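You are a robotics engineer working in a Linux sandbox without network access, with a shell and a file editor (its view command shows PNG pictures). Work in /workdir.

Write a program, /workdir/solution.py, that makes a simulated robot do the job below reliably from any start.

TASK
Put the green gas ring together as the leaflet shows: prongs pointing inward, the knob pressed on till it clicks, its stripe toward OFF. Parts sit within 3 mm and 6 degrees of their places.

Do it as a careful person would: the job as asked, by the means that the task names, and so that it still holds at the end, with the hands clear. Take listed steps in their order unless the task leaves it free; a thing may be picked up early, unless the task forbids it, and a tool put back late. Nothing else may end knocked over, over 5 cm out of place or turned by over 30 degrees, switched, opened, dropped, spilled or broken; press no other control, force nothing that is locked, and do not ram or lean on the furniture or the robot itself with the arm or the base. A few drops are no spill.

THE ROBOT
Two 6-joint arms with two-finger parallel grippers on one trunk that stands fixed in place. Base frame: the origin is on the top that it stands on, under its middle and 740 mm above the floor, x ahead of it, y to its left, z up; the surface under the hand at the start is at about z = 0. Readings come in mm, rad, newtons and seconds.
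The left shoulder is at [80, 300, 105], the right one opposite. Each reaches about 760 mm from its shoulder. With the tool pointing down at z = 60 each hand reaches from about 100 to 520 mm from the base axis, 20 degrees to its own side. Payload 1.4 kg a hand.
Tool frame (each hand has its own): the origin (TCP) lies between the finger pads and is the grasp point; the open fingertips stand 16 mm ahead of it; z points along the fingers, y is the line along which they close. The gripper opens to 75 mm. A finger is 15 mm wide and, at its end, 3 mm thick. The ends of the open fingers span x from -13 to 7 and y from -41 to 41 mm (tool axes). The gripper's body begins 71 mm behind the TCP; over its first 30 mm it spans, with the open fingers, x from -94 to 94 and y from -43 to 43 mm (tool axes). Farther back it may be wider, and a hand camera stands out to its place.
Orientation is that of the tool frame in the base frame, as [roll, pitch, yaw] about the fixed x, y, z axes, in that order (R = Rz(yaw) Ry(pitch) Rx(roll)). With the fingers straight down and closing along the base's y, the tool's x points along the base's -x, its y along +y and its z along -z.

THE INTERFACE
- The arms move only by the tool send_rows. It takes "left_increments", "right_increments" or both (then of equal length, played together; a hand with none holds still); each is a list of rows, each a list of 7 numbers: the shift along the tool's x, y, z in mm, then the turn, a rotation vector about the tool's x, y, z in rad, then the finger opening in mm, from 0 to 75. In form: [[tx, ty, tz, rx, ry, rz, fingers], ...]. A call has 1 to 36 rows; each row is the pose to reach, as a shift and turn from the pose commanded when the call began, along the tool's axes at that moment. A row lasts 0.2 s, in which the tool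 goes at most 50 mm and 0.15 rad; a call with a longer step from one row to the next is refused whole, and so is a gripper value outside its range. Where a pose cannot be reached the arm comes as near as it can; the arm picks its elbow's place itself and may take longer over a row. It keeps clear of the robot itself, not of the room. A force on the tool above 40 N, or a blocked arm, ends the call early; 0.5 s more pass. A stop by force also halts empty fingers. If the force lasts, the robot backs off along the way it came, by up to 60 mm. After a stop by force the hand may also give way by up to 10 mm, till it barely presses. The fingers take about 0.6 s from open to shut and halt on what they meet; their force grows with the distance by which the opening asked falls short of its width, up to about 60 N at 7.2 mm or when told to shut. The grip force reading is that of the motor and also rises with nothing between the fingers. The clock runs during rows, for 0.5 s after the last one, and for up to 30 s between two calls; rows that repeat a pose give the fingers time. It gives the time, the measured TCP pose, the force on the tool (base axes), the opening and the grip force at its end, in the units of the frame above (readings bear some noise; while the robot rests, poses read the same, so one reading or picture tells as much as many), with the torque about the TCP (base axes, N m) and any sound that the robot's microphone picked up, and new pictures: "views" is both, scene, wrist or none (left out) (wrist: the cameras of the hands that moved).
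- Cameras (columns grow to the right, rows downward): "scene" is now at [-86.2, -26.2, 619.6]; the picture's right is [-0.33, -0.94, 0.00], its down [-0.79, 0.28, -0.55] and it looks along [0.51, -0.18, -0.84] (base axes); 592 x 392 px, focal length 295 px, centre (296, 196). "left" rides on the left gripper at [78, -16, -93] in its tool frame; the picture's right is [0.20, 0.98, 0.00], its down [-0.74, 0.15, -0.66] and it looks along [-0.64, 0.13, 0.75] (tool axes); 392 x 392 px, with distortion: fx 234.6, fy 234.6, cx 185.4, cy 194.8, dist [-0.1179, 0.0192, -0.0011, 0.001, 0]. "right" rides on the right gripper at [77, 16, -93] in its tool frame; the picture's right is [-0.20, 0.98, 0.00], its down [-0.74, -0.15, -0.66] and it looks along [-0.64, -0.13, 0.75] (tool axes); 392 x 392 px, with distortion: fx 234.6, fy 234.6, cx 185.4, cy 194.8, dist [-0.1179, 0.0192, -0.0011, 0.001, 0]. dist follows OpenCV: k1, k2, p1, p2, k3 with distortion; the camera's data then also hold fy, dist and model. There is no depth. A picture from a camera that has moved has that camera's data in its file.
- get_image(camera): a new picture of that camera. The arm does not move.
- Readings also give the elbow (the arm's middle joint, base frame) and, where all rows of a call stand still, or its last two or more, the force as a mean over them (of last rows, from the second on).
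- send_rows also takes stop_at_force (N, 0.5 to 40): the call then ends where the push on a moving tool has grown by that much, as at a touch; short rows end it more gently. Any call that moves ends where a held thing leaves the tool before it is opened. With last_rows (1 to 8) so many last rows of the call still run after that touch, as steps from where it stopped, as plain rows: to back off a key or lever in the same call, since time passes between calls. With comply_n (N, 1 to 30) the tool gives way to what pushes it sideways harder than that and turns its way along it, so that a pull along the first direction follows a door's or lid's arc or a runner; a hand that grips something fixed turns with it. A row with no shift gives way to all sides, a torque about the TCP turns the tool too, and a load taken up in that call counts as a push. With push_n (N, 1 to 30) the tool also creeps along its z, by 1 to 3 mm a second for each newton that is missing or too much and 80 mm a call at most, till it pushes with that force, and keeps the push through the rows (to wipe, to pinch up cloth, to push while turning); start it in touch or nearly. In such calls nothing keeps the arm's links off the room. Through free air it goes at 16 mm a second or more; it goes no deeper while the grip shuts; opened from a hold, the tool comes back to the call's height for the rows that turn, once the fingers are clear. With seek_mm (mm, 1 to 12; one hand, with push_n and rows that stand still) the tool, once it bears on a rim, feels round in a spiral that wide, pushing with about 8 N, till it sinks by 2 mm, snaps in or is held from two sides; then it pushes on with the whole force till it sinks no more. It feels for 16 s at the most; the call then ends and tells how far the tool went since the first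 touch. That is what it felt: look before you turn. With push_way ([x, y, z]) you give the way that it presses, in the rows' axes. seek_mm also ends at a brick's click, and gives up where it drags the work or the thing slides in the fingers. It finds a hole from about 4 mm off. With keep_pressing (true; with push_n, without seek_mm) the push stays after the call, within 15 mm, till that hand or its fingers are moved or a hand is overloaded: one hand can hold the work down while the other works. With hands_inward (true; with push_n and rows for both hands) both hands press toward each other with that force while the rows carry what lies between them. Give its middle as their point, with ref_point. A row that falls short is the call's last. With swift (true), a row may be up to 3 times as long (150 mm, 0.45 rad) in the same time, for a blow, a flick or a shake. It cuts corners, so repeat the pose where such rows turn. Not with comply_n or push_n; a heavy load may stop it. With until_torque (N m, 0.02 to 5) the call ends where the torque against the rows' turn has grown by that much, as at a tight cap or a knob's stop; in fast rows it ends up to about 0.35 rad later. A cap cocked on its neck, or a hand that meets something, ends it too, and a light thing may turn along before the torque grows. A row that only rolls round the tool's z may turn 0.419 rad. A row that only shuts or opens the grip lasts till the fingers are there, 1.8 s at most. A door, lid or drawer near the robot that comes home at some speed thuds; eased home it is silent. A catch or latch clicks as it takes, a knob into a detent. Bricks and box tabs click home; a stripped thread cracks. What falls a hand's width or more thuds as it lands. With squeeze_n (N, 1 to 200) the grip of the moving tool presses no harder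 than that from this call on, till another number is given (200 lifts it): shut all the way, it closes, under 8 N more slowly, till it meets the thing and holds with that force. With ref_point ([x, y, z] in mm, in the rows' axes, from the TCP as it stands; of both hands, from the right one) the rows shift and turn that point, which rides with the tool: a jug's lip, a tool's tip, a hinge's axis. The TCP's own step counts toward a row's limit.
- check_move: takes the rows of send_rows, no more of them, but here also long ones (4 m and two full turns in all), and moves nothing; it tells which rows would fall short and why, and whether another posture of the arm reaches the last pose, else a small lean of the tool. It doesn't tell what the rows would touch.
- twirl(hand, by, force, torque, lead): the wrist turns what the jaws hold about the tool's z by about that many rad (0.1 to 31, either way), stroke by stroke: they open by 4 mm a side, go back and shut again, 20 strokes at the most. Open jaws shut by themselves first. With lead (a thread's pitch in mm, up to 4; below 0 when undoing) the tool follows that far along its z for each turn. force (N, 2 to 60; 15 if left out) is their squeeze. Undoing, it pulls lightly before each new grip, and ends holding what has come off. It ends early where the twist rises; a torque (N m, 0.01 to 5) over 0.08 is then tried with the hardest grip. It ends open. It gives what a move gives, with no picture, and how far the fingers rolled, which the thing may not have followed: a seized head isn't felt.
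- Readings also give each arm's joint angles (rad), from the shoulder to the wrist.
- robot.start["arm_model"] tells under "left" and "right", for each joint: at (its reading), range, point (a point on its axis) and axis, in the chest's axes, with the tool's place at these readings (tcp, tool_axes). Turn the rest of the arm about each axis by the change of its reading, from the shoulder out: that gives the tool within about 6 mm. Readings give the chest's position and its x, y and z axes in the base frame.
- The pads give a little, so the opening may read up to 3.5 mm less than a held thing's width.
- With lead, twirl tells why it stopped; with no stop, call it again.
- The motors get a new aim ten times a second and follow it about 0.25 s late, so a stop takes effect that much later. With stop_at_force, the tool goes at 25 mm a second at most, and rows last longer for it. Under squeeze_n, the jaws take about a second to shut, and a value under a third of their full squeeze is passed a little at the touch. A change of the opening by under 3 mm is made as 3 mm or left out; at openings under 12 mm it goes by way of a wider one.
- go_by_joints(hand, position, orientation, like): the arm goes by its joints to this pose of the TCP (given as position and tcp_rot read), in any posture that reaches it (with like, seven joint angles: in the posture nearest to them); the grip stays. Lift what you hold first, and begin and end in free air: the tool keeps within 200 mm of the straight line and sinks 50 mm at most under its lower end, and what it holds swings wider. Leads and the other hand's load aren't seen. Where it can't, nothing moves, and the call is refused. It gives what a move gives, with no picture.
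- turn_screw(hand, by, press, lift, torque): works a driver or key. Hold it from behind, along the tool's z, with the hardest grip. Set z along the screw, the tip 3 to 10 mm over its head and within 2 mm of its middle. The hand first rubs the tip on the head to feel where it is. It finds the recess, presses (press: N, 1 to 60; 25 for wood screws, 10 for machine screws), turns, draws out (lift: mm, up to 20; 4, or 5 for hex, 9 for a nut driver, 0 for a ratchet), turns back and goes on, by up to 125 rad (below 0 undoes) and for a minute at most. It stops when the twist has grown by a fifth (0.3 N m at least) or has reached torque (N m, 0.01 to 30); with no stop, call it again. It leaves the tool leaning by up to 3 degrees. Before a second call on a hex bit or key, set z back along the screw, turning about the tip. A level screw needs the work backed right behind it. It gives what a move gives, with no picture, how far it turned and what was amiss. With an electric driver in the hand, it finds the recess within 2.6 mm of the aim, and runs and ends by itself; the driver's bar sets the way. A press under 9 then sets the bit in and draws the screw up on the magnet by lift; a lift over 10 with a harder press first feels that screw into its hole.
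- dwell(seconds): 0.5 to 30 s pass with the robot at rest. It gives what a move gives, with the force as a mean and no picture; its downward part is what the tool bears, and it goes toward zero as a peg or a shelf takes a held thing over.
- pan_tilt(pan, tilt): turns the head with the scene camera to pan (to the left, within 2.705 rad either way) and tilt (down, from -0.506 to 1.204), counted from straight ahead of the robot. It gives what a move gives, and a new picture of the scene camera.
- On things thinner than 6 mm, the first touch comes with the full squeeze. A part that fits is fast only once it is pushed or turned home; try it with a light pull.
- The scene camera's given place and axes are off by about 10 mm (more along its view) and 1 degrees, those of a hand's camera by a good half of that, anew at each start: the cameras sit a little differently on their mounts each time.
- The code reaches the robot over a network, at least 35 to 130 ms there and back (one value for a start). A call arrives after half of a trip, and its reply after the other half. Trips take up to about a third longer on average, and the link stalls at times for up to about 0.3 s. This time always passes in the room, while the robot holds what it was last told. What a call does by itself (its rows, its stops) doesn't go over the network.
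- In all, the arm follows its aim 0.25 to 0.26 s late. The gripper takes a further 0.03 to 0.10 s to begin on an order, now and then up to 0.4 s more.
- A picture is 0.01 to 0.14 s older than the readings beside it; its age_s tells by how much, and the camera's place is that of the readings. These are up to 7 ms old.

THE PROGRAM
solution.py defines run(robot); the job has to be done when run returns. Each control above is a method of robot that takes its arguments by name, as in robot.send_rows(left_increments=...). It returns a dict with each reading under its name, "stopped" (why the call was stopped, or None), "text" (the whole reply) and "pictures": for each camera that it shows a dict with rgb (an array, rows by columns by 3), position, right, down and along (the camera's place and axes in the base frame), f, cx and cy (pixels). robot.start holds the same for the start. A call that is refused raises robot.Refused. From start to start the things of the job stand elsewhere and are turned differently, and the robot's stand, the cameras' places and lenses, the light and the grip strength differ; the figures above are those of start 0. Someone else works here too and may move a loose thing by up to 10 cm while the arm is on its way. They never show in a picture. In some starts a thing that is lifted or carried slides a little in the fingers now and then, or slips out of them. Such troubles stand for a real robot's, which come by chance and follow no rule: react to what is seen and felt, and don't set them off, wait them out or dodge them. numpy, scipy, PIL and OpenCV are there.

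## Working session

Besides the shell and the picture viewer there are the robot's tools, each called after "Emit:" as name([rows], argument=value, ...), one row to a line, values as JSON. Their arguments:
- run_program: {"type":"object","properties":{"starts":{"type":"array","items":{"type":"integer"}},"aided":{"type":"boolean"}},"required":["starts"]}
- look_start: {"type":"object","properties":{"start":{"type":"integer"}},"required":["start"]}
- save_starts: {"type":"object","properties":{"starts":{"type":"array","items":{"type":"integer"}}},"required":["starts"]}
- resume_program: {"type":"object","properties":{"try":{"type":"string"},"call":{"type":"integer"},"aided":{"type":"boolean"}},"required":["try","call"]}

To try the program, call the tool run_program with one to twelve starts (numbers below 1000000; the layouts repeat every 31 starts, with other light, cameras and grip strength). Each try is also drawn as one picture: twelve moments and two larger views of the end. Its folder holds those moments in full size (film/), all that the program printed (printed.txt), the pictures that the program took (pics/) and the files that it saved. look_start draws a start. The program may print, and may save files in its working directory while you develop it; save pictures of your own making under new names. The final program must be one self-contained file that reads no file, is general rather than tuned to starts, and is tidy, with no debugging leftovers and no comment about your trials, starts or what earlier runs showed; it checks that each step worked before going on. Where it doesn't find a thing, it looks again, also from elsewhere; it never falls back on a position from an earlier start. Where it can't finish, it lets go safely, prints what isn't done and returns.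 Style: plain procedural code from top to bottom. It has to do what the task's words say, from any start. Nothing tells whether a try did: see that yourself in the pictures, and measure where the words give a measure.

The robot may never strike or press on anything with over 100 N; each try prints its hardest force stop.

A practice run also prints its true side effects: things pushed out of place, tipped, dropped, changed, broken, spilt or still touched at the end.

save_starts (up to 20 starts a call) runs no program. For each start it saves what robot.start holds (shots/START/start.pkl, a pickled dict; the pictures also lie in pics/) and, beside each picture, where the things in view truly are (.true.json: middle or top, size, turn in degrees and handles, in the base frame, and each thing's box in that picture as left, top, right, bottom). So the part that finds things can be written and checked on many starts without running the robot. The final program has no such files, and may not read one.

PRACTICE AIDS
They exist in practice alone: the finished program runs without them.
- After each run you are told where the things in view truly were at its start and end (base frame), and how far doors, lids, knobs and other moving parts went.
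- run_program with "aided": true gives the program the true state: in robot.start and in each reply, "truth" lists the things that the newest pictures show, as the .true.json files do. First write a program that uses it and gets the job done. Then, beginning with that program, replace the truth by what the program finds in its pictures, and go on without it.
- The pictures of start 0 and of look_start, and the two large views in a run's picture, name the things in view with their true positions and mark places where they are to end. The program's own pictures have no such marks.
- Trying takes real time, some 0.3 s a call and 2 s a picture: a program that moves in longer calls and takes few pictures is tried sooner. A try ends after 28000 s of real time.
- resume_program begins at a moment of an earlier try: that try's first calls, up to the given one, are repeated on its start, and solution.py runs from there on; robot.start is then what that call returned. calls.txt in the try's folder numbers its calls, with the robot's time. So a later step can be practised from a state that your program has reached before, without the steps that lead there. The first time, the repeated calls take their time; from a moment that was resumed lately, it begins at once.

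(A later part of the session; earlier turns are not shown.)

```bash
cd /workdir; cat src/c_mesh.py src/e_fit.py src/f_belief.py
```

```text
# ---------------------------------------------------------------------------
# Shapes: triangles that hide things, and points on the edges that show in pictures
# ---------------------------------------------------------------------------

def loft(loops, tones, weights=None, spacing=2.0):
    """Joins closed loops by faces. Seen from outside, each loop runs to the right and the next lies above it.

    tones: how bright each band of faces looks (0 is like the background); weights: how far each loop's edge is trusted.
    """
    V = np.array(loops, float)
    W = np.roll(V, -1, axis=1)
    N = unit(np.cross(W[1:] - V[:-1], V[1:] - W[:-1]))
    weights = np.ones(len(V)) if weights is None else weights
    triangles = np.concatenate([np.stack([V[:-1], W[:-1], W[1:]], 2), np.stack([V[:-1], W[1:], V[1:]], 2)])
    edges = []
    for i in range(len(V)):
        below, above = max(i - 1, 0), min(i, len(N) - 1)
        for j in range(V.shape[1]):
            tone = tones[below] if i else 0
            edges.append((V[i, j], W[i, j], N[above, j], N[below, j], tones[above], tone, weights[i]))
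            if i < len(N):
                edges.append((V[i, j], V[i + 1, j], N[i, j - 1], N[i, j], tones[i], tones[i],
                              max(weights[i], weights[i + 1])))
    rows = []
    for a, b, left, right, left_tone, right_tone, weight in edges:
        length = norm(b - a)
        if length > 1e-6 and weight > 0:
            count = int(np.ceil(length / spacing))
            rows += [np.r_[a + (b - a) * (k + 0.5) / count, (b - a) / length, left, right, left_tone, right_tone,
                           weight * length / count / spacing] for k in range(count)]
    return {"triangles": triangles.reshape(-1, 3, 3), "edges": np.array(rows).reshape(-1, 15)}


def moved(shape, T):
    edges = shape["edges"].copy()
    edges[:, :12] = (edges[:, :12].reshape(-1, 3) @ T[:3, :3].T).reshape(-1, 12)
    edges[:, :3] += T[:3, 3]
    return dict(shape, triangles=apply(T, shape["triangles"]), edges=edges)


def joined(shapes, **more):
    return dict({key: np.concatenate([s[key] for s in shapes]) for key in ("triangles", "edges")}, **more)


def level(outline, z):
    return np.c_[outline, np.full(len(outline), z)]


def circle(radius, z, count=48):
    a = np.arange(count) * 2 * np.pi / count
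    return level(radius * np.c_[np.cos(a), np.sin(a)], z)


def oblong(x0, x1, half_width, z, corner=0.01, count=1):
    """A level rectangle with rounded corners."""
    points = []
    for k, (x, y) in enumerate([(x1 - corner, half_width - corner), (x0 + corner, half_width - corner),
                                (x0 + corner, corner - half_width), (x1 - corner, corner - half_width)]):
        a = (k + np.linspace(0, 1, count + 1)) * np.pi / 2
        points += list(np.c_[x + corner * np.cos(a), y + corner * np.sin(a)])
    return level(np.array(points), z)


def turned(profile, count=48):
    """A round shape from (radius, z, weight of this edge, tone of the face that follows)."""
    return loft([circle(r, z, count) for r, z, _, _ in profile], [p[3] for p in profile], [p[2] for p in profile])


# ---------------------------------------------------------------------------
# Fitting a shape to a picture
# ---------------------------------------------------------------------------

def project(picture, X):
    """Pixels of points given in the camera's frame."""
    z = np.maximum(X[..., 2], 1.0)
    x, y = X[..., 0] / z, X[..., 1] / z
    if "dist" in picture:
        k1, k2, p1, p2, _ = picture["dist"]
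        r2 = np.minimum(x * x + y * y, 2.5)
        k = 1 + k1 * r2 + k2 * r2 * r2
        x, y = x * k + 2 * p1 * x * y + p2 * (r2 + 2 * x * x), y * k + p1 * (r2 + 2 * y * y) + 2 * p2 * x * y
    return np.stack([picture["f"] * x + picture["cx"], picture.get("fy", picture["f"]) * y + picture["cy"]], -1)


def sample(image, uv):
    return cv2.remap(image, uv.astype(np.float32), None, cv2.INTER_LINEAR, borderMode=cv2.BORDER_REPLICATE)


def hidden(X, triangles):
    """Which points lie behind a triangle; both in the camera's frame."""
    a, b, c = triangles.astype(np.float32).transpose(1, 0, 2)
    n = unit(np.cross(b - a, c - a))
    depth = (n * a).sum(1)
    a, b, c, n, depth = (v[depth < 0] for v in (a, b, c, n, depth))
    X = X.astype(np.float32)
    behind = X @ n.T < depth - 0.25
    for p, q in ((a, b), (b, c), (c, a)):
        behind &= X @ np.cross(p, q).T <= 0
    return behind.any(1)


def in_picture(shot, X):
    """Which points (camera frame) fall on free pixels."""
    height, width = shot["free"].shape
    u, v = np.moveaxis(project(shot, X).round().astype(int), -1, 0)
    inside = (X[..., 2] > 30) & (norm(X[..., :2]) < 1.5 * X[..., 2]) & (u > 2) & (v > 2) & (u < width - 3) & (v < height - 3)
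    return inside & shot["free"][v.clip(0, height - 1), u.clip(0, width - 1)]


def visible_edges(shot, shape, T, blockers=(), cropped=True):
    """The edge points of a shape at T (camera frame) that show, with their contrast's sign (0: either)."""
    E = shape["edges"]
    X = apply(T, E[:, :3])
    ray = unit(X) @ T[:3, :3]
    left, right = -(E[:, 6:9] * ray).sum(1), -(E[:, 9:12] * ray).sum(1)
    sharp = (E[:, 6:9] * E[:, 9:12]).sum(1) < 0.85
    outline = (left > 0) != (right > 0)
    crease = (left > 0) & (right > 0) & (sharp | (E[:, 12] != E[:, 13]))
    sign = np.where(outline & (E[:, 12] == E[:, 13]), np.sign(left) * E[:, 12], E[:, 12] - E[:, 13])
    if shape.get("plain"):
        crease &= sign != 0
    index = np.flatnonzero(outline | crease)
    if cropped:
        index = index[in_picture(shot, X[index])]
    index = index[~hidden(X[index], np.concatenate([apply(T, shape["triangles"]), *blockers]))]
    scale = norm(np.cross(E[index, 3:6], ray[index])) * shot["f"] / norm(X[index])
    return {"index": index, "points": E[index, :3], "along": E[index, 3:6], "sign": np.sign(sign[index]),
            "weight": E[index, 14] * np.minimum(scale, 1.5)}


def widened(mask, pixels):
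    return cv2.dilate(mask, cv2.getStructuringElement(cv2.MORPH_ELLIPSE, (2 * pixels + 1,) * 2)) > 0


def covered(shot, shape, T, pixels=3):
    """The pixels on and next to a shape at T (camera frame)."""
    mask = np.zeros(shot["rgb"].shape[:2], np.uint8)
    X = apply(T, shape["triangles"])
    for triangle in project(shot, X[(X[..., 2] > 10).all(1)]).round().astype(np.int32):
        cv2.fillConvexPoly(mask, triangle, 1)
    return widened(mask, pixels)


def lined(shot, shape, T, blockers):
    """The pixels next to a shape's edges."""
    mask = np.zeros(shot["rgb"].shape[:2], np.uint8)
    u, v = project(shot, apply(T, visible_edges(shot, shape, T, blockers)["points"])).round().astype(int).T
    mask[v, u] = 1
    return widened(mask, 3)


def edge_geometry(shot, edges, T):
    """Pixels of the edge points, the unit vectors to their left, and how the pixels move with a twist of T."""
    X = apply(T, edges["points"])
    uv = project(shot, X)
    by_shift = np.stack([(project(shot, X + 0.01 * T[:3, k]) - uv) / 0.01 for k in range(3)], -1)
    by_turn = np.cross(edges["points"][:, None, :], by_shift)
    along = unit((by_shift @ edges["along"][:, :, None])[..., 0])
    return uv, np.c_[along[:, 1], -along[:, 0]], np.concatenate([by_shift, by_turn], -1)


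def brightness(shot, shape, blur):
    key = (shape["mix"], blur)
    if key not in shot:
        grey = shot["rgb"].astype(np.float32) @ np.float32(shape["mix"])
        shot[key] = cv2.GaussianBlur(grey, (0, 0), blur)
    return shot[key]


def match_edges(shot, shape, edges, T, reach):
    """For each edge point: how far to its left the picture's edge lies, how clear that is, and the Jacobian."""
    uv, normal, J = edge_geometry(shot, edges, T)
    steps = np.arange(-reach - 1.25, reach + 1.3, 0.5)
    across = uv[:, None] + steps[:, None] * normal[:, None]
    aside = 0.8 * normal[:, None, ::-1] * [1, -1]
    grey = brightness(shot, shape, 0.6)
    profile = sum(sample(grey, across + k * aside) for k in (-1, 0, 1)) / 3
    slope = (profile[:, 3:] - profile[:, :-3]) / 1.5
    steps = (steps[3:] + steps[:-3]) / 2
    slope = np.where(edges["sign"][:, None] == 0, np.abs(slope), slope * edges["sign"][:, None])
    before, middle, after = slope[:, :-2], slope[:, 1:-1], slope[:, 2:]
    peak = (middle >= before) & (middle > after) & (middle > 0)
    clear = np.where(peak, middle ** 2 / (middle ** 2 + 16), 0)
    merit = clear * np.abs(middle) ** 0.25 * np.exp(-0.5 * (steps[1:-1] / (0.7 * reach)) ** 2)
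    best = np.arange(len(uv)), merit.argmax(1)
    fine = 0.25 * (after[best] - before[best]) / np.maximum(2 * middle[best] - before[best] - after[best], 1e-6)
    return steps[1:-1][best[1]] + np.clip(fine, -0.25, 0.25), clear[best], (normal[:, :, None] * J).sum(1)


def refine(shot, shape, edges, T, guess, prior, reaches):
    """Gauss-Newton on the edges. Gives the pose, the picture's information on it, and the share of edges found."""
    for reach in reaches:
        offset, clear, J = match_edges(shot, shape, edges, T, reach)
        known, step = twist_to(T, guess), np.zeros(6)
        for _ in range(4):
            miss = offset - J @ step
            agree = clear / (1 + (miss / (0.4 * reach)) ** 2) ** 2
            weighted = J.T * (agree * edges["weight"])
            information = weighted @ J
            step = np.linalg.solve(information + prior, weighted @ offset + prior @ known)
        T = nudge(T, step)
    found = clear * np.exp(-0.5 * (miss / 0.7) ** 2)
    return T, information, found @ edges["weight"] / edges["weight"].sum()


def some_edges(edges, count):
    """That many of the edge points, spread by their weight."""
    total = np.cumsum(edges["weight"])
    index = np.searchsorted(total, (np.arange(count) + 0.5) / count * total[-1])
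    return {key: value[index] for key, value in edges.items()}


def agreement(shot, shape, blur, uv, normal, sign):
    """For each row of pixels uv: how well the blurred picture has edges there that run as expected, from -1 to 1."""
    key = (shape["mix"], blur, "slopes")
    if key not in shot:
        grey = brightness(shot, shape, blur)
        slopes = np.dstack([cv2.Sobel(grey, -1, 1, 0), cv2.Sobel(grey, -1, 0, 1)]) / 8
        shot[key] = slopes / (norm(slopes)[..., None] + 3.5 / blur) * shot["free"][..., None]
    met = cv2.remap(shot[key], uv.astype(np.float32), None, cv2.INTER_LINEAR)
    met = met[..., 0] * normal[:, 0].astype(np.float32) + met[..., 1] * normal[:, 1].astype(np.float32)
    return np.where(sign == 0, met * met, met * np.abs(met) * sign.astype(np.float32)).mean(1)


def likely_twists(shot, shape, edges, T, covariance, count):
    """Tries many poses round T on a blurred picture and gives the best unlike ones."""
    rng, edges = np.random.default_rng(0), some_edges(edges, 240)
    uv, normal, J = edge_geometry(shot, edges, T)
    root = np.linalg.cholesky(covariance)
    _, sizes, modes = np.linalg.svd((normal[:, :, None] * J).sum(1) @ root / np.sqrt(len(uv)), full_matrices=False)
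    root = root @ modes.T
    to_pixels = (J @ root).reshape(-1, 6).T

    def score(draws, blur):
        pixels = uv + (draws @ to_pixels).reshape(len(draws), -1, 2)
        return agreement(shot, shape, blur, pixels, normal, edges["sign"]) - 0.002 * (draws ** 2).sum(1)

    draws = rng.normal(size=(int(np.clip(np.prod(1 + 1.5 * sizes), 200, 12000)), 6)) * 1.2 * (sizes > 0.4)
    draws[0] = 0
    for blur, keep, jitter in ((1.8, 60, 1.2), (1.4, 30, 0.7), (1.0, 30, 0.4)):
        draws = draws[np.argsort(-score(draws, blur))[:keep]]
        trials = draws[:, None] + rng.normal(size=(len(draws), 24, 6)) * np.minimum(jitter / sizes, 0.4)
        trials[:, 0] = draws
        draws = trials[np.arange(len(draws)), score(trials.reshape(-1, 6), blur).reshape(-1, 24).argmax(1)]
    chosen = []
    for draw in draws[np.argsort(-score(draws, 1.0))]:
        if all(norm((draw - taken) * sizes) > 1.2 for taken in chosen):
            chosen.append(draw)
    return [root @ draw for draw in chosen[:count]]


def locate(shot, shape, guess, covariance, blockers=(), tries=5):
    """Finds a shape near a guessed pose (camera frame). None if too little of it would show."""
    shot, edges = dict(shot), visible_edges(shot, shape, guess, blockers)
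    if edges["weight"].sum() < 8:
        return None
    prior, best = np.linalg.inv(covariance), None
    for twist in likely_twists(shot, shape, edges, guess, covariance, tries):
        T = nudge(guess, twist)
        for reaches in ((3, 2), (2, 1.5, 1.5)):
            edges = visible_edges(shot, shape, T, blockers)
            if edges["weight"].sum() < 8:
                break
            T, information, share = refine(shot, shape, edges, T, guess, prior, reaches)
        else:
            off = twist_to(guess, T)
            merit = share - 0.003 * off @ prior @ off
            if best is None or merit > best["merit"]:
                best = {"pose": T, "information": information, "share": share, "merit": merit,
                        "amount": edges["weight"].sum()}
    return best


def grid_round(centre, radius, step):
    line = np.arange(-(radius // step), radius // step + 1) * step
    offsets = np.stack(np.meshgrid(line, line), -1).reshape(-1, 2)
    return level(centre[:2] + offsets[norm(offsets) <= radius], 0)


def scan(shot, shape, centre, radius, yaws, step):
    """Tries a shape all over the table within a radius. Gives (agreement, pose) for the best places, apart from each other."""
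    shot, view, size = dict(shot), inv(shot["camera"]), min(np.ptp(shape["triangles"].reshape(-1, 3), axis=0)[:2])
    shape = dict(shape, edges=np.random.default_rng(0).permutation(shape["edges"])[:max(900, len(shape["edges"]) // 3)])
    places = grid_round(centre, radius, step)
    places = places[in_picture(dict(shot, free=np.ones_like(shot["free"])), apply(view, places + 10 * UP))]
    cells = (places[:, :2] // (0.33 * shot["camera"][2, 3])) @ [1, 1000]
    found = []
    for cell in np.unique(cells):
        members = places[cells == cell]
        middle = members.mean(0)
        shifts = ((members - middle) @ view[:3, :3].T).astype(np.float32)
        blur = max(0.8, round(1.2 * step * shot["f"] / norm(apply(view, middle))) / 2)
        for yaw in yaws:
            T = view @ pose(middle, rz(yaw))
            edges = some_edges(visible_edges(shot, shape, T, cropped=False), 80)
            uv = project(shot, apply(T, edges["points"]).astype(np.float32) + shifts[:, None])
            score = agreement(shot, shape, blur, uv, edge_geometry(shot, edges, T)[1], edges["sign"])
            found += [(score[i], members[i], yaw) for i in np.argsort(-score)[:12]]
    best = []
    for score, place, yaw in sorted(found, key=lambda f: -f[0]):
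        if len(best) < 4 and all(norm(place - T[:3, 3]) > 0.45 * size for _, T in best):
            best.append((score, pose(place, rz(yaw))))
    return best


# ---------------------------------------------------------------------------
# What the pictures have taught: one Kalman filter for the joints' offsets, the cameras'
# mounts, and the poses of the stove and of the loose thing that is being looked at
# ---------------------------------------------------------------------------

OFFSETS = {"left": slice(0, 6), "right": slice(12, 18)}
MOUNT = {"left": slice(6, 12), "right": slice(18, 24)}
SLOT = {"stove": slice(24, 30), "loose": slice(30, 36)}
DRAWN_MOUNT = {hand: pose([77.6, -16 * s, -93.4], rz(-11.71 * DEG * s) @ ry(-41.03 * DEG) @ rz(np.pi / 2))
               for hand, s in SIDE.items()}
PICTURE_NOISE = spread(1.2, 1.0, 1.1, 0.28, 0.28, 0.28)

belief = {}


def begin_belief():
    arm = np.r_[np.array([1.3, 0.5, 0.5, 1.6, 1.6, 3.0]) * DEG, 3.5, 3.5, 6, [0.35 * DEG] * 3]
    belief.update(mean=np.zeros(36), covariance=np.diag(np.r_[arm, arm, np.ones(12)] ** 2))


def on_table(mm, degrees):
    return spread(mm, mm, 0.01, 0.001, 0.001, degrees)


def suppose(slot, T, covariance):
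    """Forgets where a thing was and takes it to be about at T."""
    rows, P = SLOT[slot], belief["covariance"]
    belief["mean"][rows], belief[slot] = np.r_[T[:3, 3], 0, 0, 0], T[:3, :3]
    P[rows], P[:, rows] = 0, 0
    P[rows, rows] = covariance


def flat(x, y, yaw=0.0):
    return pose([x, y, 0], rz(yaw))


def place_of(slot, mean=None):
    state = (belief["mean"] if mean is None else mean)[SLOT[slot]]
    return pose(state[:3], rot(state[3:]) @ belief[slot])


def mount(hand, mean=None):
    return nudge(DRAWN_MOUNT[hand], (belief["mean"] if mean is None else mean)[MOUNT[hand]])


def true_tool(hand, q, mean=None):
    return forward(hand, q + (belief["mean"] if mean is None else mean)[OFFSETS[hand]])


def joints_for(hand, T):
    """The readings at which the tool truly is at T."""
    return inverse(hand, T) - belief["mean"][OFFSETS[hand]]


def camera_of(shot, mean=None):
    return true_tool(shot["hand"], shot["joints"], mean) @ mount(shot["hand"], mean)


def sight(shot, shape, expected, noise, enough):
    """Fits a shape whose pose in the camera's frame is expected(mean), give or take the noise, and learns from it."""
    mean, P = belief["mean"], belief["covariance"]
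    guess = expected(mean)
    H = np.array([twist_to(guess, expected(mean + 1e-4 * e)) / 1e-4 for e in np.eye(len(mean))]).T
    C = H @ P @ H.T + noise
    fit = locate(shot, shape, guess, C)
    if fit is None or fit["merit"] < enough:
        return None
    belief["mean"] = mean + P @ H.T @ np.linalg.solve(C, twist_to(guess, fit["pose"]))
    gain = fit["information"] @ np.linalg.inv(np.eye(6) + C @ fit["information"])
    P = P - P @ H.T @ gain @ H @ P
    belief["covariance"] = (P + P.T) / 2
    return fit


def sight_fingers(shot):
    return sight(dict(shot, free=above_gripper()), fingers_shape(shot["opening"]),
                 lambda mean: inv(mount(shot["hand"], mean)), spread(0.2, 0.2, 0.2, 0.05, 0.05, 0.05), 0.45)


def sight_standing(shot, slot, shape, enough):
    """Fits a thing that is at rest in the room."""
    def expected(mean):
        return inv(camera_of(shot, mean)) @ place_of(slot, mean)

    A = adjoint(inv(expected(belief["mean"])))
    return sight(shot, shape, expected, A @ PICTURE_NOISE @ A.T, enough)


def above_gripper():
    free = np.ones((392, 392), bool)
    free[292:] = False
    return free


def beside_fingers(shot):
    """The pixels of a hand's picture that the gripper leaves free."""
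    return above_gripper() & ~covered(shot, fingers_shape(shot["opening"]), inv(mount(shot["hand"])))
```

```bash
cd /workdir; cat src/g_room.py src/h_move.py
```

```text
# ---------------------------------------------------------------------------
# What the arms must keep clear of: boxes by name
# ---------------------------------------------------------------------------

obstacles, room = {}, {}


def box(T, low, high):
    return inv(T @ pose(np.add(low, high) / 2)), np.subtract(high, low) / 2


def bounds(shape):
    corners = shape["triangles"].reshape(-1, 3)
    return corners.min(0), corners.max(0)


def begin_room():
    obstacles.clear()
    room.clear()
    room["kit"] = []
    obstacles["table"] = box(np.eye(4), [-2000, -2000, -100], [2000, 2000, 0])
    obstacles["mast"] = box(pose([-30, 0, 0]), [-90, -50, 0], [50, 50, 700])
    for hand in SIDE:
        obstacles[hand] = box(flat(*foot(hand)[:2]), [-36, -40, 0], [36, 40, 140])


def leaning_box(T, right, left):
    """A leaflet and its stand, from the pose of its lower edge."""
    return box(T @ pose(R=ry(LEAFLET_LEAN)), [0, right, -50], [130, left, 297])


def fence(frame, back, right, left):
    """Puts up the wall, and keeps the arms high beside the kit, where other things and their leaflets stand."""
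    obstacles["wall"] = box(frame, [back + 150, -3000, 0], [back + 900, 3000, 1500])
    for side, edge in (("right side", right), ("left side", left)):
        s = np.sign(edge)
        for layer, start, height in (("low", 45, 55), ("tall", 150, 140)):
            obstacles[side, layer] = box(frame @ pose([0, edge + s * (start + 500), 0]), [-900, -500, 0], [900, 500, height])
        sheet = leaning_box(frame @ pose([50, s * (max(abs(edge) + 30, 430) + 230), 0]), -230, 230)
        obstacles.pop((side, "leaflet"), None)
        if gaps(np.array([foot(hand) for hand in SIDE]), 150, [sheet])[0] > 0:
            obstacles[side, "leaflet"] = sheet


def gripper_balls(hand, opening):
    """The gripper's body, the camera on its stalk and the fingers but for their tips, as rows of x, y, z and radius."""
    balls = [(x, y, z, 2) for x in np.linspace(-92, 10, 5) for y in np.linspace(-43, 43, 5) for z in (-73, -101)]
    balls += [(85, -18 * SIDE[hand], -103, 22), (45, -12 * SIDE[hand], -130, 20), (-CRANK, 0, -125, 45)]
    for z, front, back, outer, _ in FINGER[:3]:
        for s in (-1, 1):
            balls += [(front, s * (opening / 2 + outer), z, 0), ((front + back) / 2, s * (opening + outer) / 2, z, 2),
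                      (back, s * (opening / 2 + 3), z, 2)]
    return np.array(balls)


def tip_balls(opening):
    return np.array([(0, s * (opening / 2 + 1), 12, 5) for s in (-1, 1)])


def shape_balls(shape, T):
    points = apply(T, shape["edges"][::max(1, len(shape["edges"]) // 60), :3])
    return np.c_[points, np.zeros(len(points))]


def gaps(points, radii, boxes):
    """How far the nearest of these balls is from each box."""
    frames, halves = np.array([b[0] for b in boxes]), np.array([b[1] for b in boxes])
    outside = np.abs(points @ frames[:, :3, :3].transpose(0, 2, 1) + frames[:, None, :3, 3]) - halves[:, None]
    return (norm(np.maximum(outside, 0)) + np.minimum(outside.max(2), 0) - radii).min(1)


def arm_gaps(hand, q, balls, boxes):
    """The gaps of the forearm, the wrist and of balls that ride with the tool, at these readings."""
    (_, elbow, wrist, roller), T = links(hand, q + belief["mean"][OFFSETS[hand]])
    points = np.vstack([apply(T, balls[:, :3]), np.linspace(elbow, wrist, 5), roller])
    return gaps(points, np.r_[balls[:, 3], [45] * 6], boxes)


def fold_gap(hand, q, opening):
    """How far the gripper is from where the robot would stop it for its own upper arm and pedestal."""
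    (shoulder, elbow, _, _), T = links(hand, q)
    balls = np.array([(82, -19 * SIDE[hand], -119, 39), (-43, 0, -156, 54), (-26, 0, -80, 66)]
                     + [(x, s * (opening / 2 + y), z, r) for s in (-1, 1)
                        for x, y, z, r in ((1, 16, -60, 36), (-43, -10, -63, 62), (-1, 1, -6, 35))])
    points, along = apply(T, balls[:, :3]), unit(elbow - shoulder)
    nearest = shoulder + np.clip((points - shoulder) @ along, 0, UPPER_ARM)[:, None] * along
    return min((norm(points - nearest) - balls[:, 3]).min() - 22, gaps(points, balls[:, 3], PEDESTAL[hand]).min())


PEDESTAL = {hand: [box(flat(*foot(hand)[:2]), [-x, -y, 0], [x, y, z]) for x, y, z in ((14, 80, 54), (17, 17, 135))]
            for hand in SIDE}
# ---------------------------------------------------------------------------
# Moving
# ---------------------------------------------------------------------------

OUTWARD = -1.15

now = {}


class Setback(Exception):
    """A step did not go as it should."""


class Lost(Setback):
    """A thing is not where it was."""

    def __init__(self, name):
        super().__init__(f"lost sight of the {name}")
        self.name = name


class Hopeless(Exception):
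    """The job cannot be finished."""


def call(control, **arguments):
    """Uses one of the robot's controls and keeps its reply as the newest reading."""
    try:
        now["reading"] = getattr(now["robot"], control)(**arguments)
    except now["robot"].Refused as refusal:
        raise Setback(f"{control} was refused: {refusal}") from None
    now["snaps"] += "snap" in str(now["reading"].get("heard"))
    return now["reading"]


def reading(hand, name):
    return now["reading"][f"{hand}_{name}"]


def measured(hand):
    return pose(reading(hand, "position"), Rotation.from_euler("xyz", reading(hand, "tcp_rot")).as_matrix())


def joints(hand):
    return inverse(hand, measured(hand))


def tool(hand):
    return true_tool(hand, joints(hand))


def aim_for(hand, T):
    """The reading at which the tool truly is at T."""
    return forward(hand, joints_for(hand, T))


def take_aim(hand):
    """Makes the commanded pose a known one: that where the tool is."""
    now["aim"][hand] = measured(hand)
    with suppress(Setback):
        call("go_by_joints", hand=hand, position=list(map(float, reading(hand, "position"))),
             orientation=list(map(float, reading(hand, "tcp_rot"))))


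def rows_to(hand, aims):
    rows, last = [], np.zeros(3)
    for T in aims:
        twist = twist_to(now["aim"][hand], T)
        last = min(twist[3:], twist[3:] - 2 * np.pi * unit(twist[3:]), key=lambda turn: norm(turn - last))
        rows.append([*map(float, twist[:3]), *map(float, last), now["opening"][hand]])
    return {f"{hand}_increments": rows}


def in_reach(hand, aims):
    """Asks the robot whether it can go through these poses without meeting itself."""
    some = [aims[int(i)] for i in np.linspace(0, len(aims) - 1, min(len(aims), 36)).round()]
    try:
        now["why"] = now["robot"].check_move(**rows_to(hand, some))["text"]
        return "every row is in reach" in now["why"]
    except now["robot"].Refused as e:
        now["why"] = str(e)
        return False


def move(hand, aims):
    """Plays poses as rows."""
    while aims:
        count = next((i for i, T in enumerate(aims[:36]) if norm(twist_to(now["aim"][hand], T)[3:]) > 2), 36)
        part, aims = aims[:count], aims[count:]
        reply = call("send_rows", **rows_to(hand, part))
        now["aim"][hand] = part[-1]
        if reply["stopped"] or "out of reach" in reply["text"]:
            take_aim(hand)
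            if reply["stopped"]:
                raise Setback(f"the {hand} arm was stopped: {reply['stopped']}")
            return


def line(A, B, mm=12.0):
    twist = twist_to(A, B)
    count = int(max(norm(twist[:3]) / mm, norm(twist[3:]) / 0.08)) + 1
    return [nudge(A, twist * (i + 1) / count) for i in range(count)]


def set_fingers(hand, opening):
    now["opening"][hand] = float(opening)
    move(hand, [now["aim"][hand]] * 4)


def joint_steps(hand, postures, mm=30.0):
    """Postures along straight lines in joint space, near enough together to be rows."""
    steps = [postures[0]]
    for a, b in zip(postures, postures[1:]):
        tools = [forward(hand, q) for q in np.linspace(a, b, 7)]
        twists = np.array([twist_to(A, B) for A, B in zip(tools, tools[1:])])
        count = int(6 * max(norm(twists[:, :3]).max() / mm, norm(twists[:, 3:]).max() / 0.125)) + 1
        steps += list(np.linspace(a, b, count + 1)[1:])
    return steps


def raised(hand, q, mm):
    """The tool that much higher: straight up, or swung up from the shoulder where the wrist cannot follow."""
    T = forward(hand, q)
    higher = inverse(hand, pose(mm * UP) @ T)
    return higher if leeway(higher) > 0.03 else q - np.array([0, mm / max(norm((T[:3, 3] - foot(hand))[:2]), 200), 0, 0, 0, 0])


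def high_posture(turn, roll=0.0):
    return np.array([turn, -0.1, 1.6, 1.3, np.pi / 2, roll])


def folded_posture(turn, roll=0.0):
    return np.array([turn, -0.6, 1.97, 1.5, np.pi / 2, roll])


def travel_boxes():
    """The obstacles and the layer in which loose things lie."""
    return [*obstacles.values(), box(np.eye(4), [-2000, -2000, -100], [2000, 2000, 45])]


def span(hand):
    return max(reading(hand, "gripper_width"), now["opening"][hand])


def carried_balls(hand):
    """The gripper and its load, which may have slid down unseen."""
    balls = [gripper_balls(hand, span(hand)), tip_balls(span(hand))]
    if hand in now["held"]:
        balls += [shape_balls(now["held"][hand]["shape"], now["held"][hand]["pose"] @ pose(-slid * UP)) for slid in (0, 12)]
    return np.vstack(balls)


def ways(hand, goal):
    """Ways to a posture that keep 20 mm from everything, or gain that gap as they leave their ends; short ones first."""
    start, balls, boxes = inverse(hand, now["aim"][hand]), carried_balls(hand), travel_boxes()

    def detours(q):
        up = raised(hand, q, 40)
        return [[], [up], [raised(hand, q, 90)], [up, high_posture(q[0], q[5])], [up, high_posture(0.6 * q[0], q[5])],
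                [raised(hand, q, 60), high_posture(q[0])], [up, folded_posture(q[0])], [folded_posture(q[0])]]

    candidates = [[start, *out, *back[::-1], goal] for out in detours(start) for back in detours(goal)]
    for postures in sorted(candidates, key=lambda c: (np.abs(np.diff(c, axis=0)) @ [1, 1, 1, 0.5, 0.5, 0.3]).sum()):
        if any(leeway(q) < 0.01 for q in postures[1:]):
            continue
        steps = joint_steps(hand, postures)
        aims = [forward(hand, q) for q in steps]
        gone = np.r_[0, np.cumsum(norm(np.diff([T[:3, 3] for T in aims], axis=0)))][:, None]
        found = np.array([np.r_[arm_gaps(hand, q, balls, boxes), fold_gap(hand, q, span(hand)) + 20] for q in steps])
        if (found + 2 > np.minimum(20, np.minimum(found[0] + 0.15 * gone, found[-1] + 0.15 * (gone[-1] - gone)))).all():
            yield aims[1:]


def can_stand(hand, *poses):
    """Asks the robot whether the tool could come down through these poses."""
    postures = [joints_for(hand, T) for T in poses]
    start = inverse(hand, now["aim"][hand])
    steps = joint_steps(hand, [start, high_posture(start[0], start[5]), high_posture(postures[0][0], postures[0][5]), *postures])
    return in_reach(hand, [forward(hand, q) for q in steps])


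def travel(hand, goal, then=()):
    """Goes to a posture, if there is a way and the poses that are to follow are in reach too."""
    for aims, _ in zip(ways(hand, goal), range(3)):
        if in_reach(hand, aims) and (not then or in_reach(hand, aims[::3] + aims[-1:] + list(then))):
            move(hand, line(now["aim"][hand], aims[0], 15)[:-1] + aims + aims[-1:])
            return True
    return False


def rest(hand, goal):
    return np.abs(inverse(hand, now["aim"][hand]) - goal).max() < 0.03 or travel(hand, goal)


def park(hand):
    """Takes the arm out of the other one's way: high up and outward where there is room for that, else folded."""
    upright = [np.array([turn, 0, 1.0, 1.5, np.pi / 2, 0]) for turn in (OUTWARD, -2.2)]
    roomy = [q for q in upright if arm_gaps(hand, q, carried_balls(hand), travel_boxes()).min() > 40]
    return any(rest(hand, q) for q in [*roomy[:1], folded_posture(OUTWARD)])


def lift(hand):
    q = inverse(hand, now["aim"][hand])
    aims = [forward(hand, p) for p in joint_steps(hand, [q, raised(hand, q, 15), raised(hand, q, 35)], 5)[1:]]
    if in_reach(hand, aims):
        move(hand, aims)


def snap(hand):
    shot = dict(now["robot"].get_image(camera=hand)["pictures"][hand], hand=hand, joints=joints(hand),
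                opening=reading(hand, "gripper_width"))
    return dict(shot, free=beside_fingers(shot))


def without_load(shot):
    """The same picture with the pixels of the held part left out."""
    held = now["held"].get(shot["hand"])
    if held is None:
        return shot
    return dict(shot, free=shot["free"] & ~covered(shot, held["shape"], inv(mount(shot["hand"])) @ held["pose"]))


def viewpoints(hand, point, distance, seed=0):
    """Postures from which the hand's camera has a point in its clear upper half, good ones first."""
    rng, ray = np.random.default_rng(seed), unit(np.array([0, -0.33, 1]))
    balls, boxes, rated = carried_balls(hand), travel_boxes(), []
    for _ in range(400):
        lean, far = rng.uniform(-0.5, 0.5), distance * rng.uniform(0.9, 1.6)
        R = rot([*rng.normal(0, 0.15, 2), 0]) @ rz(rng.uniform(-np.pi, np.pi)) @ ry(lean) @ DOWN
        q = joints_for(hand, pose(point - R @ apply(mount(hand), far * ray), R))
        glare = max(0.5 - np.arccos(-UP @ R @ mount(hand)[:3, :3] @ ray), 0)
        if leeway(q) > 0.06 and arm_gaps(hand, q, balls, boxes)[:-1].min() > 25 and fold_gap(hand, q, span(hand)) > 10:
            rated.append((far / distance + 0.5 * max(-lean, 0) + glare, q))
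    return [q for _, q in sorted(rated, key=lambda r: r[0])]
```

```bash
cd /workdir; cat src/j_plan.py src/k_a_prong.py
```

```text
# ---------------------------------------------------------------------------
# The kit, and the choice of hand, grip and halfway stops
# ---------------------------------------------------------------------------

PRONG_THICKNESS = 6
TILTS = (0, 8, 16, 23, 29, 34, 39, -10, -19, -27, -34)


def grips(tips, clear, width, opening, turns=(0,), tilts=TILTS, x=0, cost=0, frame=np.eye(4)):
    """Tool poses in a part's frame: the fingertips that high, the tool tilted about the line along which they close.

    clear is the rise that frees the open fingers.
    """
    return [dict(pose=frame @ pose([x, 0, tips + 6 * np.cos(tilt) + 7 * abs(np.sin(tilt))], rz(turn) @ ry(-tilt) @ DOWN)
                 @ pose([0, 0, -10]), clear=clear, width=width, opening=opening, cost=cost + 3 * tilt ** 2)
            for turn in np.multiply(turns, DEG) for tilt in np.multiply(tilts, DEG)]


def kind(shape, grips, entry, seats, round=True):
    """entry is how deep the part goes into its seat."""
    return dict(shape=shape, grips=grips, entry=entry, seats=seats, round=round)


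KINDS = {
    "dish": kind(dish_shape(), grips(0, 24, 3, 26, (0, 180), frame=pose([0, 60.6, 6], rx(-14 * DEG))), 17, [pose([0, 0, 56.8])]),
    "head": kind(head_shape(), grips(5, 33, 54, 74) + grips(5, 33, 54, 64, cost=1), 12.5, [pose([0, 0, 61.5])]),
    "ring": kind(ring_shape(), grips(3, 22, 54, 74) + grips(3, 22, 54, 64, cost=1), 6, [pose([0, 0, 86.5])]),
    "cap": kind(cap_shape(), grips(3, 24, 57, 75) + grips(3, 24, 57, 66, cost=1), 6.7, [pose([0, 0, 93.7])]),
    "prong": kind(prong_shape(), grips(30, 46, PRONG_THICKNESS, 30, (0, 180), x=1)
                  + grips(46, 30, PRONG_THICKNESS, 30, (0, 180), TILTS + (46, 53), x=1, cost=1.5)
                  + grips(50, 30, 62, 75, (90, -90), x=20.1, cost=13.5), 15,
                  [T @ pose([0, 0, 56.5], rz(np.pi)) for T in SOCKETS], False),
    "knob": kind(knob_shape(), grips(12.5, 30, 10.4, 32, (0, 180)) + grips(14.5, 30, 10.4, 32, (0, 180), (45, 49))
                 + grips(2, 30, 33.6, 52, range(0, 360, 20), TILTS + (44,), cost=2.5), 10,
                 [pose([SPINDLE_X, 0, 59.5])], False),
}
BASES = {"stove": stove_shape(), "rack": rack_shape(), "leaflet": leaflet_shape()}

PRONGS = [f"prong {k}" for k in range(4)]
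ORDER = ["dish", "head", "ring", "cap", *PRONGS, "knob"]

things = {}


def note(name, T, on=None):
    """Records where a thing is: T is in the frame of the stove or rack that it is on, else in the base frame."""
    things[name] = dict(pose=T, on=on)
    now["last place"][name] = where(name)[:3, 3] * [1, 1, 0]
    for each in [name] + [n for n in things if things[n]["on"] == name]:
        low, high = bounds(shape_of(each))
        pad = [0, 5, 0] if each.startswith("prong") else 0
        obstacles[each] = box(where(each), low - pad, high + pad)


def forget(name):
    now["amiss"].discard(name)
    things.pop(name, None)
    obstacles.pop(name, None)


def kind_of(name):
    return KINDS[name.split()[0]]


def shape_of(name):
    return BASES[name] if name in BASES else kind_of(name)["shape"]


def radius_of(name):
    return bounds(shape_of(name))[1][1]


def in_room(site):
    return where(site["on"]) @ site["pose"] if site["on"] else site["pose"]


def where(name):
    return in_room(things[name])


def on_stove(name):
    return name in things and things[name]["on"] == "stove"


def seated(name):
    return on_stove(name) and name not in now["amiss"]


def loaded(base, but=None, weight=1.0):
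    """The shape of the stove or rack with all that is on it; the edges of that load count with the given weight."""
    shape = joined([BASES[base]] + [moved(shape_of(n), t["pose"]) for n, t in things.items() if t["on"] == base and n != but],
                   mix=BASES[base]["mix"])
    shape["edges"][len(BASES[base]["edges"]):, 14] *= weight
    return shape


def rise_at(name, site, grip):
    return max(grip["clear"], kind_of(name)["entry"] + 10 if site["on"] else 0) * UP


def stances(hand, name, site, grips, caution=1.0):
    """For each grip, the (cost, turn of the part) pairs with which the hand can take or leave a part at a site."""
    T, boxes = in_room(site), [b for n, b in obstacles.items() if n != name]
    beside = [b for n, b in obstacles.items() if n not in (name, "table", site["on"])
              and not (site["on"] and n in things and things[n]["on"] == site["on"])]
    turns = np.arange(0, 360, 12) * DEG if kind_of(name)["round"] else [0.0]
    if name == "dish" and site["on"]:
        turns = [turn for turn in turns if abs(wrap(4 * turn)) < 100 * DEG]
    result, least = [], 0.005 + 0.007 * caution
    for grip in grips:
        balls, tips, rise = gripper_balls(hand, grip["opening"]), tip_balls(grip["opening"]), pose(rise_at(name, site, grip))
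        result.append([])
        for turn in turns:
            hold = T @ pose(R=rz(turn)) @ grip["pose"]
            q = joints_for(hand, hold)
            if leeway(q) < least or leeway(above := joints_for(hand, rise @ hold)) < least:
                continue
            fold = min(fold_gap(hand, q, grip["opening"]), fold_gap(hand, above, grip["opening"])) + 9 - 6 * caution
            gap = min(arm_gaps(hand, q, balls, boxes).min(), gaps(apply(hold, tips[:, :3]), tips[:, 3], beside).min())
            if gap > 1 + 3 * caution and fold > 1:
                strain = 0.04 / min(leeway(q), leeway(above))
                result[-1].append((1.5 * strain + strain ** 3 + 8 / gap + 20 / fold + 0.05 * q[5] ** 2, turn))
        result[-1].sort()
    return result


def grip_cost(hand, grip):
    return 5 + grip["cost"] + 2 * sum(h == hand and g is grip for h, g in now["failed grips"])


def legs(name, source, target):
    """The ways to carry a part between two sites, each given by its stances for both hands; cheap ones first."""
    found = [dict(cost=cost + leaves[0][0] + grip_cost(hand, grip), hand=hand, grip=grip, turn=turn, last_turn=leaves[0][1])
             for hand in SIDE for grip, takes, leaves in zip(kind_of(name)["grips"], source[hand], target[hand])
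             if leaves for cost, turn in takes]
    return sorted(found, key=lambda leg: leg["cost"])


def all_stances(name, site):
    return {hand: stances(hand, name, site, kind_of(name)["grips"]) for hand in SIDE}


def leg_costs(name, options):
    """What the cheapest leg costs between each two sites, which are given by their stances."""
    best = np.array([[found[0][0] if found else np.inf for hand in SIDE for found in option[hand]] for option in options])
    return (best[:, None] + best + [grip_cost(hand, grip) for hand in SIDE for grip in kind_of(name)["grips"]]).min(2)


def bare_sites(name, middle):
    """Places among the kit, near a point, where a part can be set down, to be taken again with another hand or grip."""
    boxes = [b for n, b in obstacles.items() if n not in (name, "table")] + [PEDESTAL[hand][0] for hand in SIDE]
    bare = cv2.convexHull(np.vstack(room["kit"])[:, :2].astype(np.float32))
    chosen = []
    for p in sorted(grid_round(middle, 450, 30) + 10 * UP, key=lambda p: norm(p - middle)):
        if (len(chosen) < 8 and all(norm(p - c) > 80 for c in chosen) and gaps(p[None], radius_of(name) + 30, boxes).min() > 0
                and cv2.pointPolygonTest(bare, tuple(p[:2]), True) > radius_of(name)):
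            chosen.append(p)
    yaws = [0] if kind_of(name)["round"] else np.arange(0, 360, 60) * DEG
    return [dict(pose=flat(p[0], p[1], yaw), on=None) for p in chosen for yaw in yaws]


def plan_part(name):
    """The part, the next site on its way to its seat, and the legs that lead there."""
    seat = min(kind_of(name)["seats"], key=lambda T: norm((where("stove") @ T - where(name))[:3, 3]))
    sites = [things[name], dict(pose=seat, on="stove")]
    options = [all_stances(name, site) for site in sites]
    if leg_costs(name, options)[0, 1] > 13 and name not in PRONGS:
        sites += bare_sites(name, (where(name) + in_room(sites[1]))[:3, 3] / 2)
        options += [all_stances(name, site) for site in sites[2:]]
    costs, toward = dijkstra(leg_costs(name, options), indices=1, return_predecessors=True)
    if np.isinf(costs[0]):
        raise Setback(f"the {name} is out of reach")
    return name, sites[toward[0]], legs(name, options[0], options[toward[0]])


def free_sites():
    """The sockets of the stove and the slots of the rack that no prong stands in."""
    sites = [dict(pose=T, on="stove") for T in KINDS["prong"]["seats"]] + [dict(pose=T, on="rack") for T in SLOTS]
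    return [site for site in sites if site["on"] in things
            and all(norm((in_room(site) - where(name))[:3, 3]) > 20 for name in PRONGS if name in obstacles)]


def plan_prong():
    """The same for the prongs, which may stop at any free slot or socket; the socket that is hardest to serve comes first."""
    standing, free = [name for name in PRONGS if name in obstacles], free_sites()
    options = [all_stances(name, things[name]) for name in standing] + [all_stances("prong", site) for site in free]
    waiting = [i for i, name in enumerate(standing) if not seated(name)]
    steps = leg_costs("prong", options)
    steps[:, [i for i, name in enumerate(standing) if seated(name)]] -= 3
    costs, before, _ = dijkstra(steps, indices=waiting, return_predecessors=True, min_only=True)
    ends = [i for i, site in enumerate(free, len(standing)) if site["on"] == "stove" and costs[i] < np.inf]
    if not ends:
        raise Setback("the prongs are out of reach")
    end = max(ends, key=lambda i: costs[i])
    while before[end] >= len(standing):
        end = before[end]
    return standing[before[end]], free[end - len(standing)], legs("prong", options[before[end]], options[end])


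# ---------------------------------------------------------------------------
# How a prong sits in the fingers. The camera sees it edge on, where only its corners show how far it has slid
# ---------------------------------------------------------------------------

SLID, STRAYED, PITCHED = np.meshgrid(np.arange(-3, 22.1, 0.5), np.arange(-4, 4.1, 0.5), np.arange(-6, 6.1, 0.5) * DEG, indexing="ij")
SLIDES = SLID[:, 0, 0]
CORNER_WEIGHTS = (3.5, 3.5, 1.5, 2, 2, 1.5, 1.5)
CORNER_X, CORNER_Z = np.meshgrid(np.arange(-10, 10.1, 0.5), np.arange(-28, 9.1, 0.5), indexing="ij")


def bell(*deviations):
    return np.exp(-0.5 * sum(d * d for d in deviations))


def corner_map(shot, T, slid, k, rim):
    """The log odds that corner k of the prong at T (camera frame) is shifted by CORNER_X and CORNER_Z; None if it is hidden.

    A corner shows as a step in brightness across the prong's thickness, with even iron on its inner side.
    """
    corner, lowered = PRONG_OUTLINE[k], T @ pose(-slid * UP)
    eye = inv(lowered)[[0, 2], 3]
    ends = [PRONG_OUTLINE[(k + s) % 7] for s in (-1, 1)
            if unit(eye - corner) @ (s * unit(PRONG_OUTLINE[(k + s) % 7] - corner)[::-1] * [1, -1]) > 0.08]
    across = np.linspace(-2, 2, 5)
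    across = across[~hidden(apply(lowered, [(corner[0], y, corner[1]) for y in across]), apply(lowered, shape_of("prong")["triangles"]))]
    if not ends or len(across) < 2:
        return None
    x, z = corner[0] + CORNER_X, corner[1] + CORNER_Z
    if corner[1] == 0:
        x, z = x + 0.6 * np.sign(corner[0]) * np.clip(rim - z, -1, 1), np.maximum(z, rim)
    X = apply(T, np.stack(np.broadcast_arrays(x[..., None], across, z[..., None]), -1)).reshape(-1, 3)
    seen = np.float32(~hidden(X, shot["fingers"]) & in_picture(shot, X)).reshape(-1, len(across))
    uv, ways = project(shot, X), [np.diff(project(shot, apply(lowered, [(p[0], 0, p[1]) for p in (corner, end)])), axis=0) for end in ends]

    def profile(way, pixels):
        colours = sample(shot["smooth"], uv[:, None] + unit(way) * pixels[:, None]).reshape(*seen.shape, len(pixels), 3)
        return (colours * seen[..., None, None]).sum(1) / np.maximum(seen.sum(1), 1)[:, None, None]

    inside = np.array([profile(way, np.linspace(1.6, np.clip(norm(way[0]) - 1.2, 1.7, 7), 5)) for way in ways])
    tone = np.log((inside.mean((0, 2)) + 4) / (shot["iron"] + 4))
    over = profile(max(ways, key=norm), np.arange(-2.25, 2.3, 0.75))
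    steps = ((over[:, 2:] - over[:, :-2]) ** 2).sum(2)
    merit = (bell(np.maximum(tone.mean(1) - 0.3, 0) / 0.15, (tone[:, 2] - tone[:, 0]) / 0.15)
             * steps[:, 2] / (steps[:, 2] + 4 * inside.var(2).sum(2).mean(0) + 100) * steps[:, 2] / (steps.max(1) + 1e-6))
    merit = gaussian_filter(maximum_filter(merit.reshape(x.shape), (1, 2)), 0.7)
    return np.minimum(seen.sum(1) / 3, 1).reshape(x.shape) * np.log((0.1 + merit) / 0.3)


def slide_evidence(shot, T, pad, slid, rim):
    """The log odds that a picture gives to each way of sitting in the fingers."""
    fingers = moved(fingers_shape(shot["opening"]), inv(mount(shot["hand"])))
    smooth = cv2.GaussianBlur(shot["rgb"].astype(np.float32), (0, 0), 0.5)
    on_fingers = above_gripper() & ~widened(np.uint8(~covered(shot, fingers, np.eye(4), 0)), 3)
    shot = dict(shot, free=above_gripper(), fingers=fingers["triangles"], smooth=smooth, iron=np.median(smooth[on_fingers], axis=0))
    total = np.zeros(SLID.shape)
    for k, (x, z) in enumerate(PRONG_OUTLINE - pad[[0, 2]]):
        if (odds := corner_map(shot, T, slid, k, rim)) is not None:
            cells = [2 * (STRAYED + z * PITCHED - CORNER_X.min()), 2 * (-SLID - x * PITCHED - CORNER_Z.min())]
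            total += CORNER_WEIGHTS[k] * map_coordinates(odds, cells, order=1, mode="nearest")
    return total


def begin_prong(held):
    """Takes the prong's present pose in the fingers as the one from which its slide is counted."""
    held.update(gripped=held["pose"], slid=0.0, chances=bell(SLIDES + 0.5), evidence=None, sure=True)


def square_up(shot, held, mm, degrees):
    """Fits the prong's faces, which tell how it lies across the pads."""
    guess = inv(mount(shot["hand"])) @ held["pose"]
    fit = locate(shot, held["shape"], guess, spread(0.01, mm, 0.01, degrees, 0.01, 1.5 * degrees), tries=2)
    if fit and fit["share"] > 0.35:
        held["gripped"] = nudge(held["gripped"], adjoint(inv(held["gripped"]) @ held["pose"]) @ twist_to(guess, fit["pose"]))


def follow_prong(shot, held, seat):
    """Updates where the prong sits in the fingers, over a seat (camera frame). What has been felt there outweighs pictures."""
    square_up(shot, held, *((1.0, 1.0) if held["looks"] < 2 else (0.4, 0.4)))
    T, pad = inv(mount(shot["hand"])) @ held["gripped"], apply(inv(held["gripped"]), 10 * UP)
    evidence = slide_evidence(shot, T, pad, held["slid"], SOCKET_DEPTH - (inv(seat) @ T)[2, 3])
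    held["looks"] += 1
    loosened = np.maximum(SLID, 0) + held["loosened"]
    usual = bell(STRAYED / (0.5 + 0.05 * loosened), PITCHED / (0.5 + 0.09 * loosened) / DEG)
    usual /= usual.sum((1, 2), keepdims=True)
    before = gaussian_filter(held["chances"] / held["chances"].sum(), 0.6)
    further = np.cumsum(before) / np.cumsum(before).sum()
    before = bell(SLIDES) if held["felt"] else before + (0.2 if held["looks"] < 3 else 0.04) * further
    chances = before * (usual * np.exp(evidence)).sum((1, 2))
    near = bell((SLIDES - SLIDES[gaussian_filter(chances, 2).argmax()]) / 2.5) * chances
    slid = near @ SLIDES / near.sum()
    if held["evidence"] is not None and abs(slid - held["slid"]) < 2:
        evidence = (evidence + held["evidence"]) / 2
    weights = bell((SLID - slid) / 0.7) * usual * np.exp(evidence)
    strayed, pitched = (np.average(values, weights=weights) for values in (STRAYED, PITCHED))
    shift = pose(pad + [strayed, 0, -slid], ry(pitched)) @ pose(-pad)
    held.update(pose=held["gripped"] @ shift, slid=slid, chances=chances, evidence=evidence,
                sure=chances[np.abs(SLIDES - slid) < 3].sum() > 0.9 * chances.sum())
    trace("   prong", slid, shift[0, 3], pitched / DEG, held["sure"])
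```

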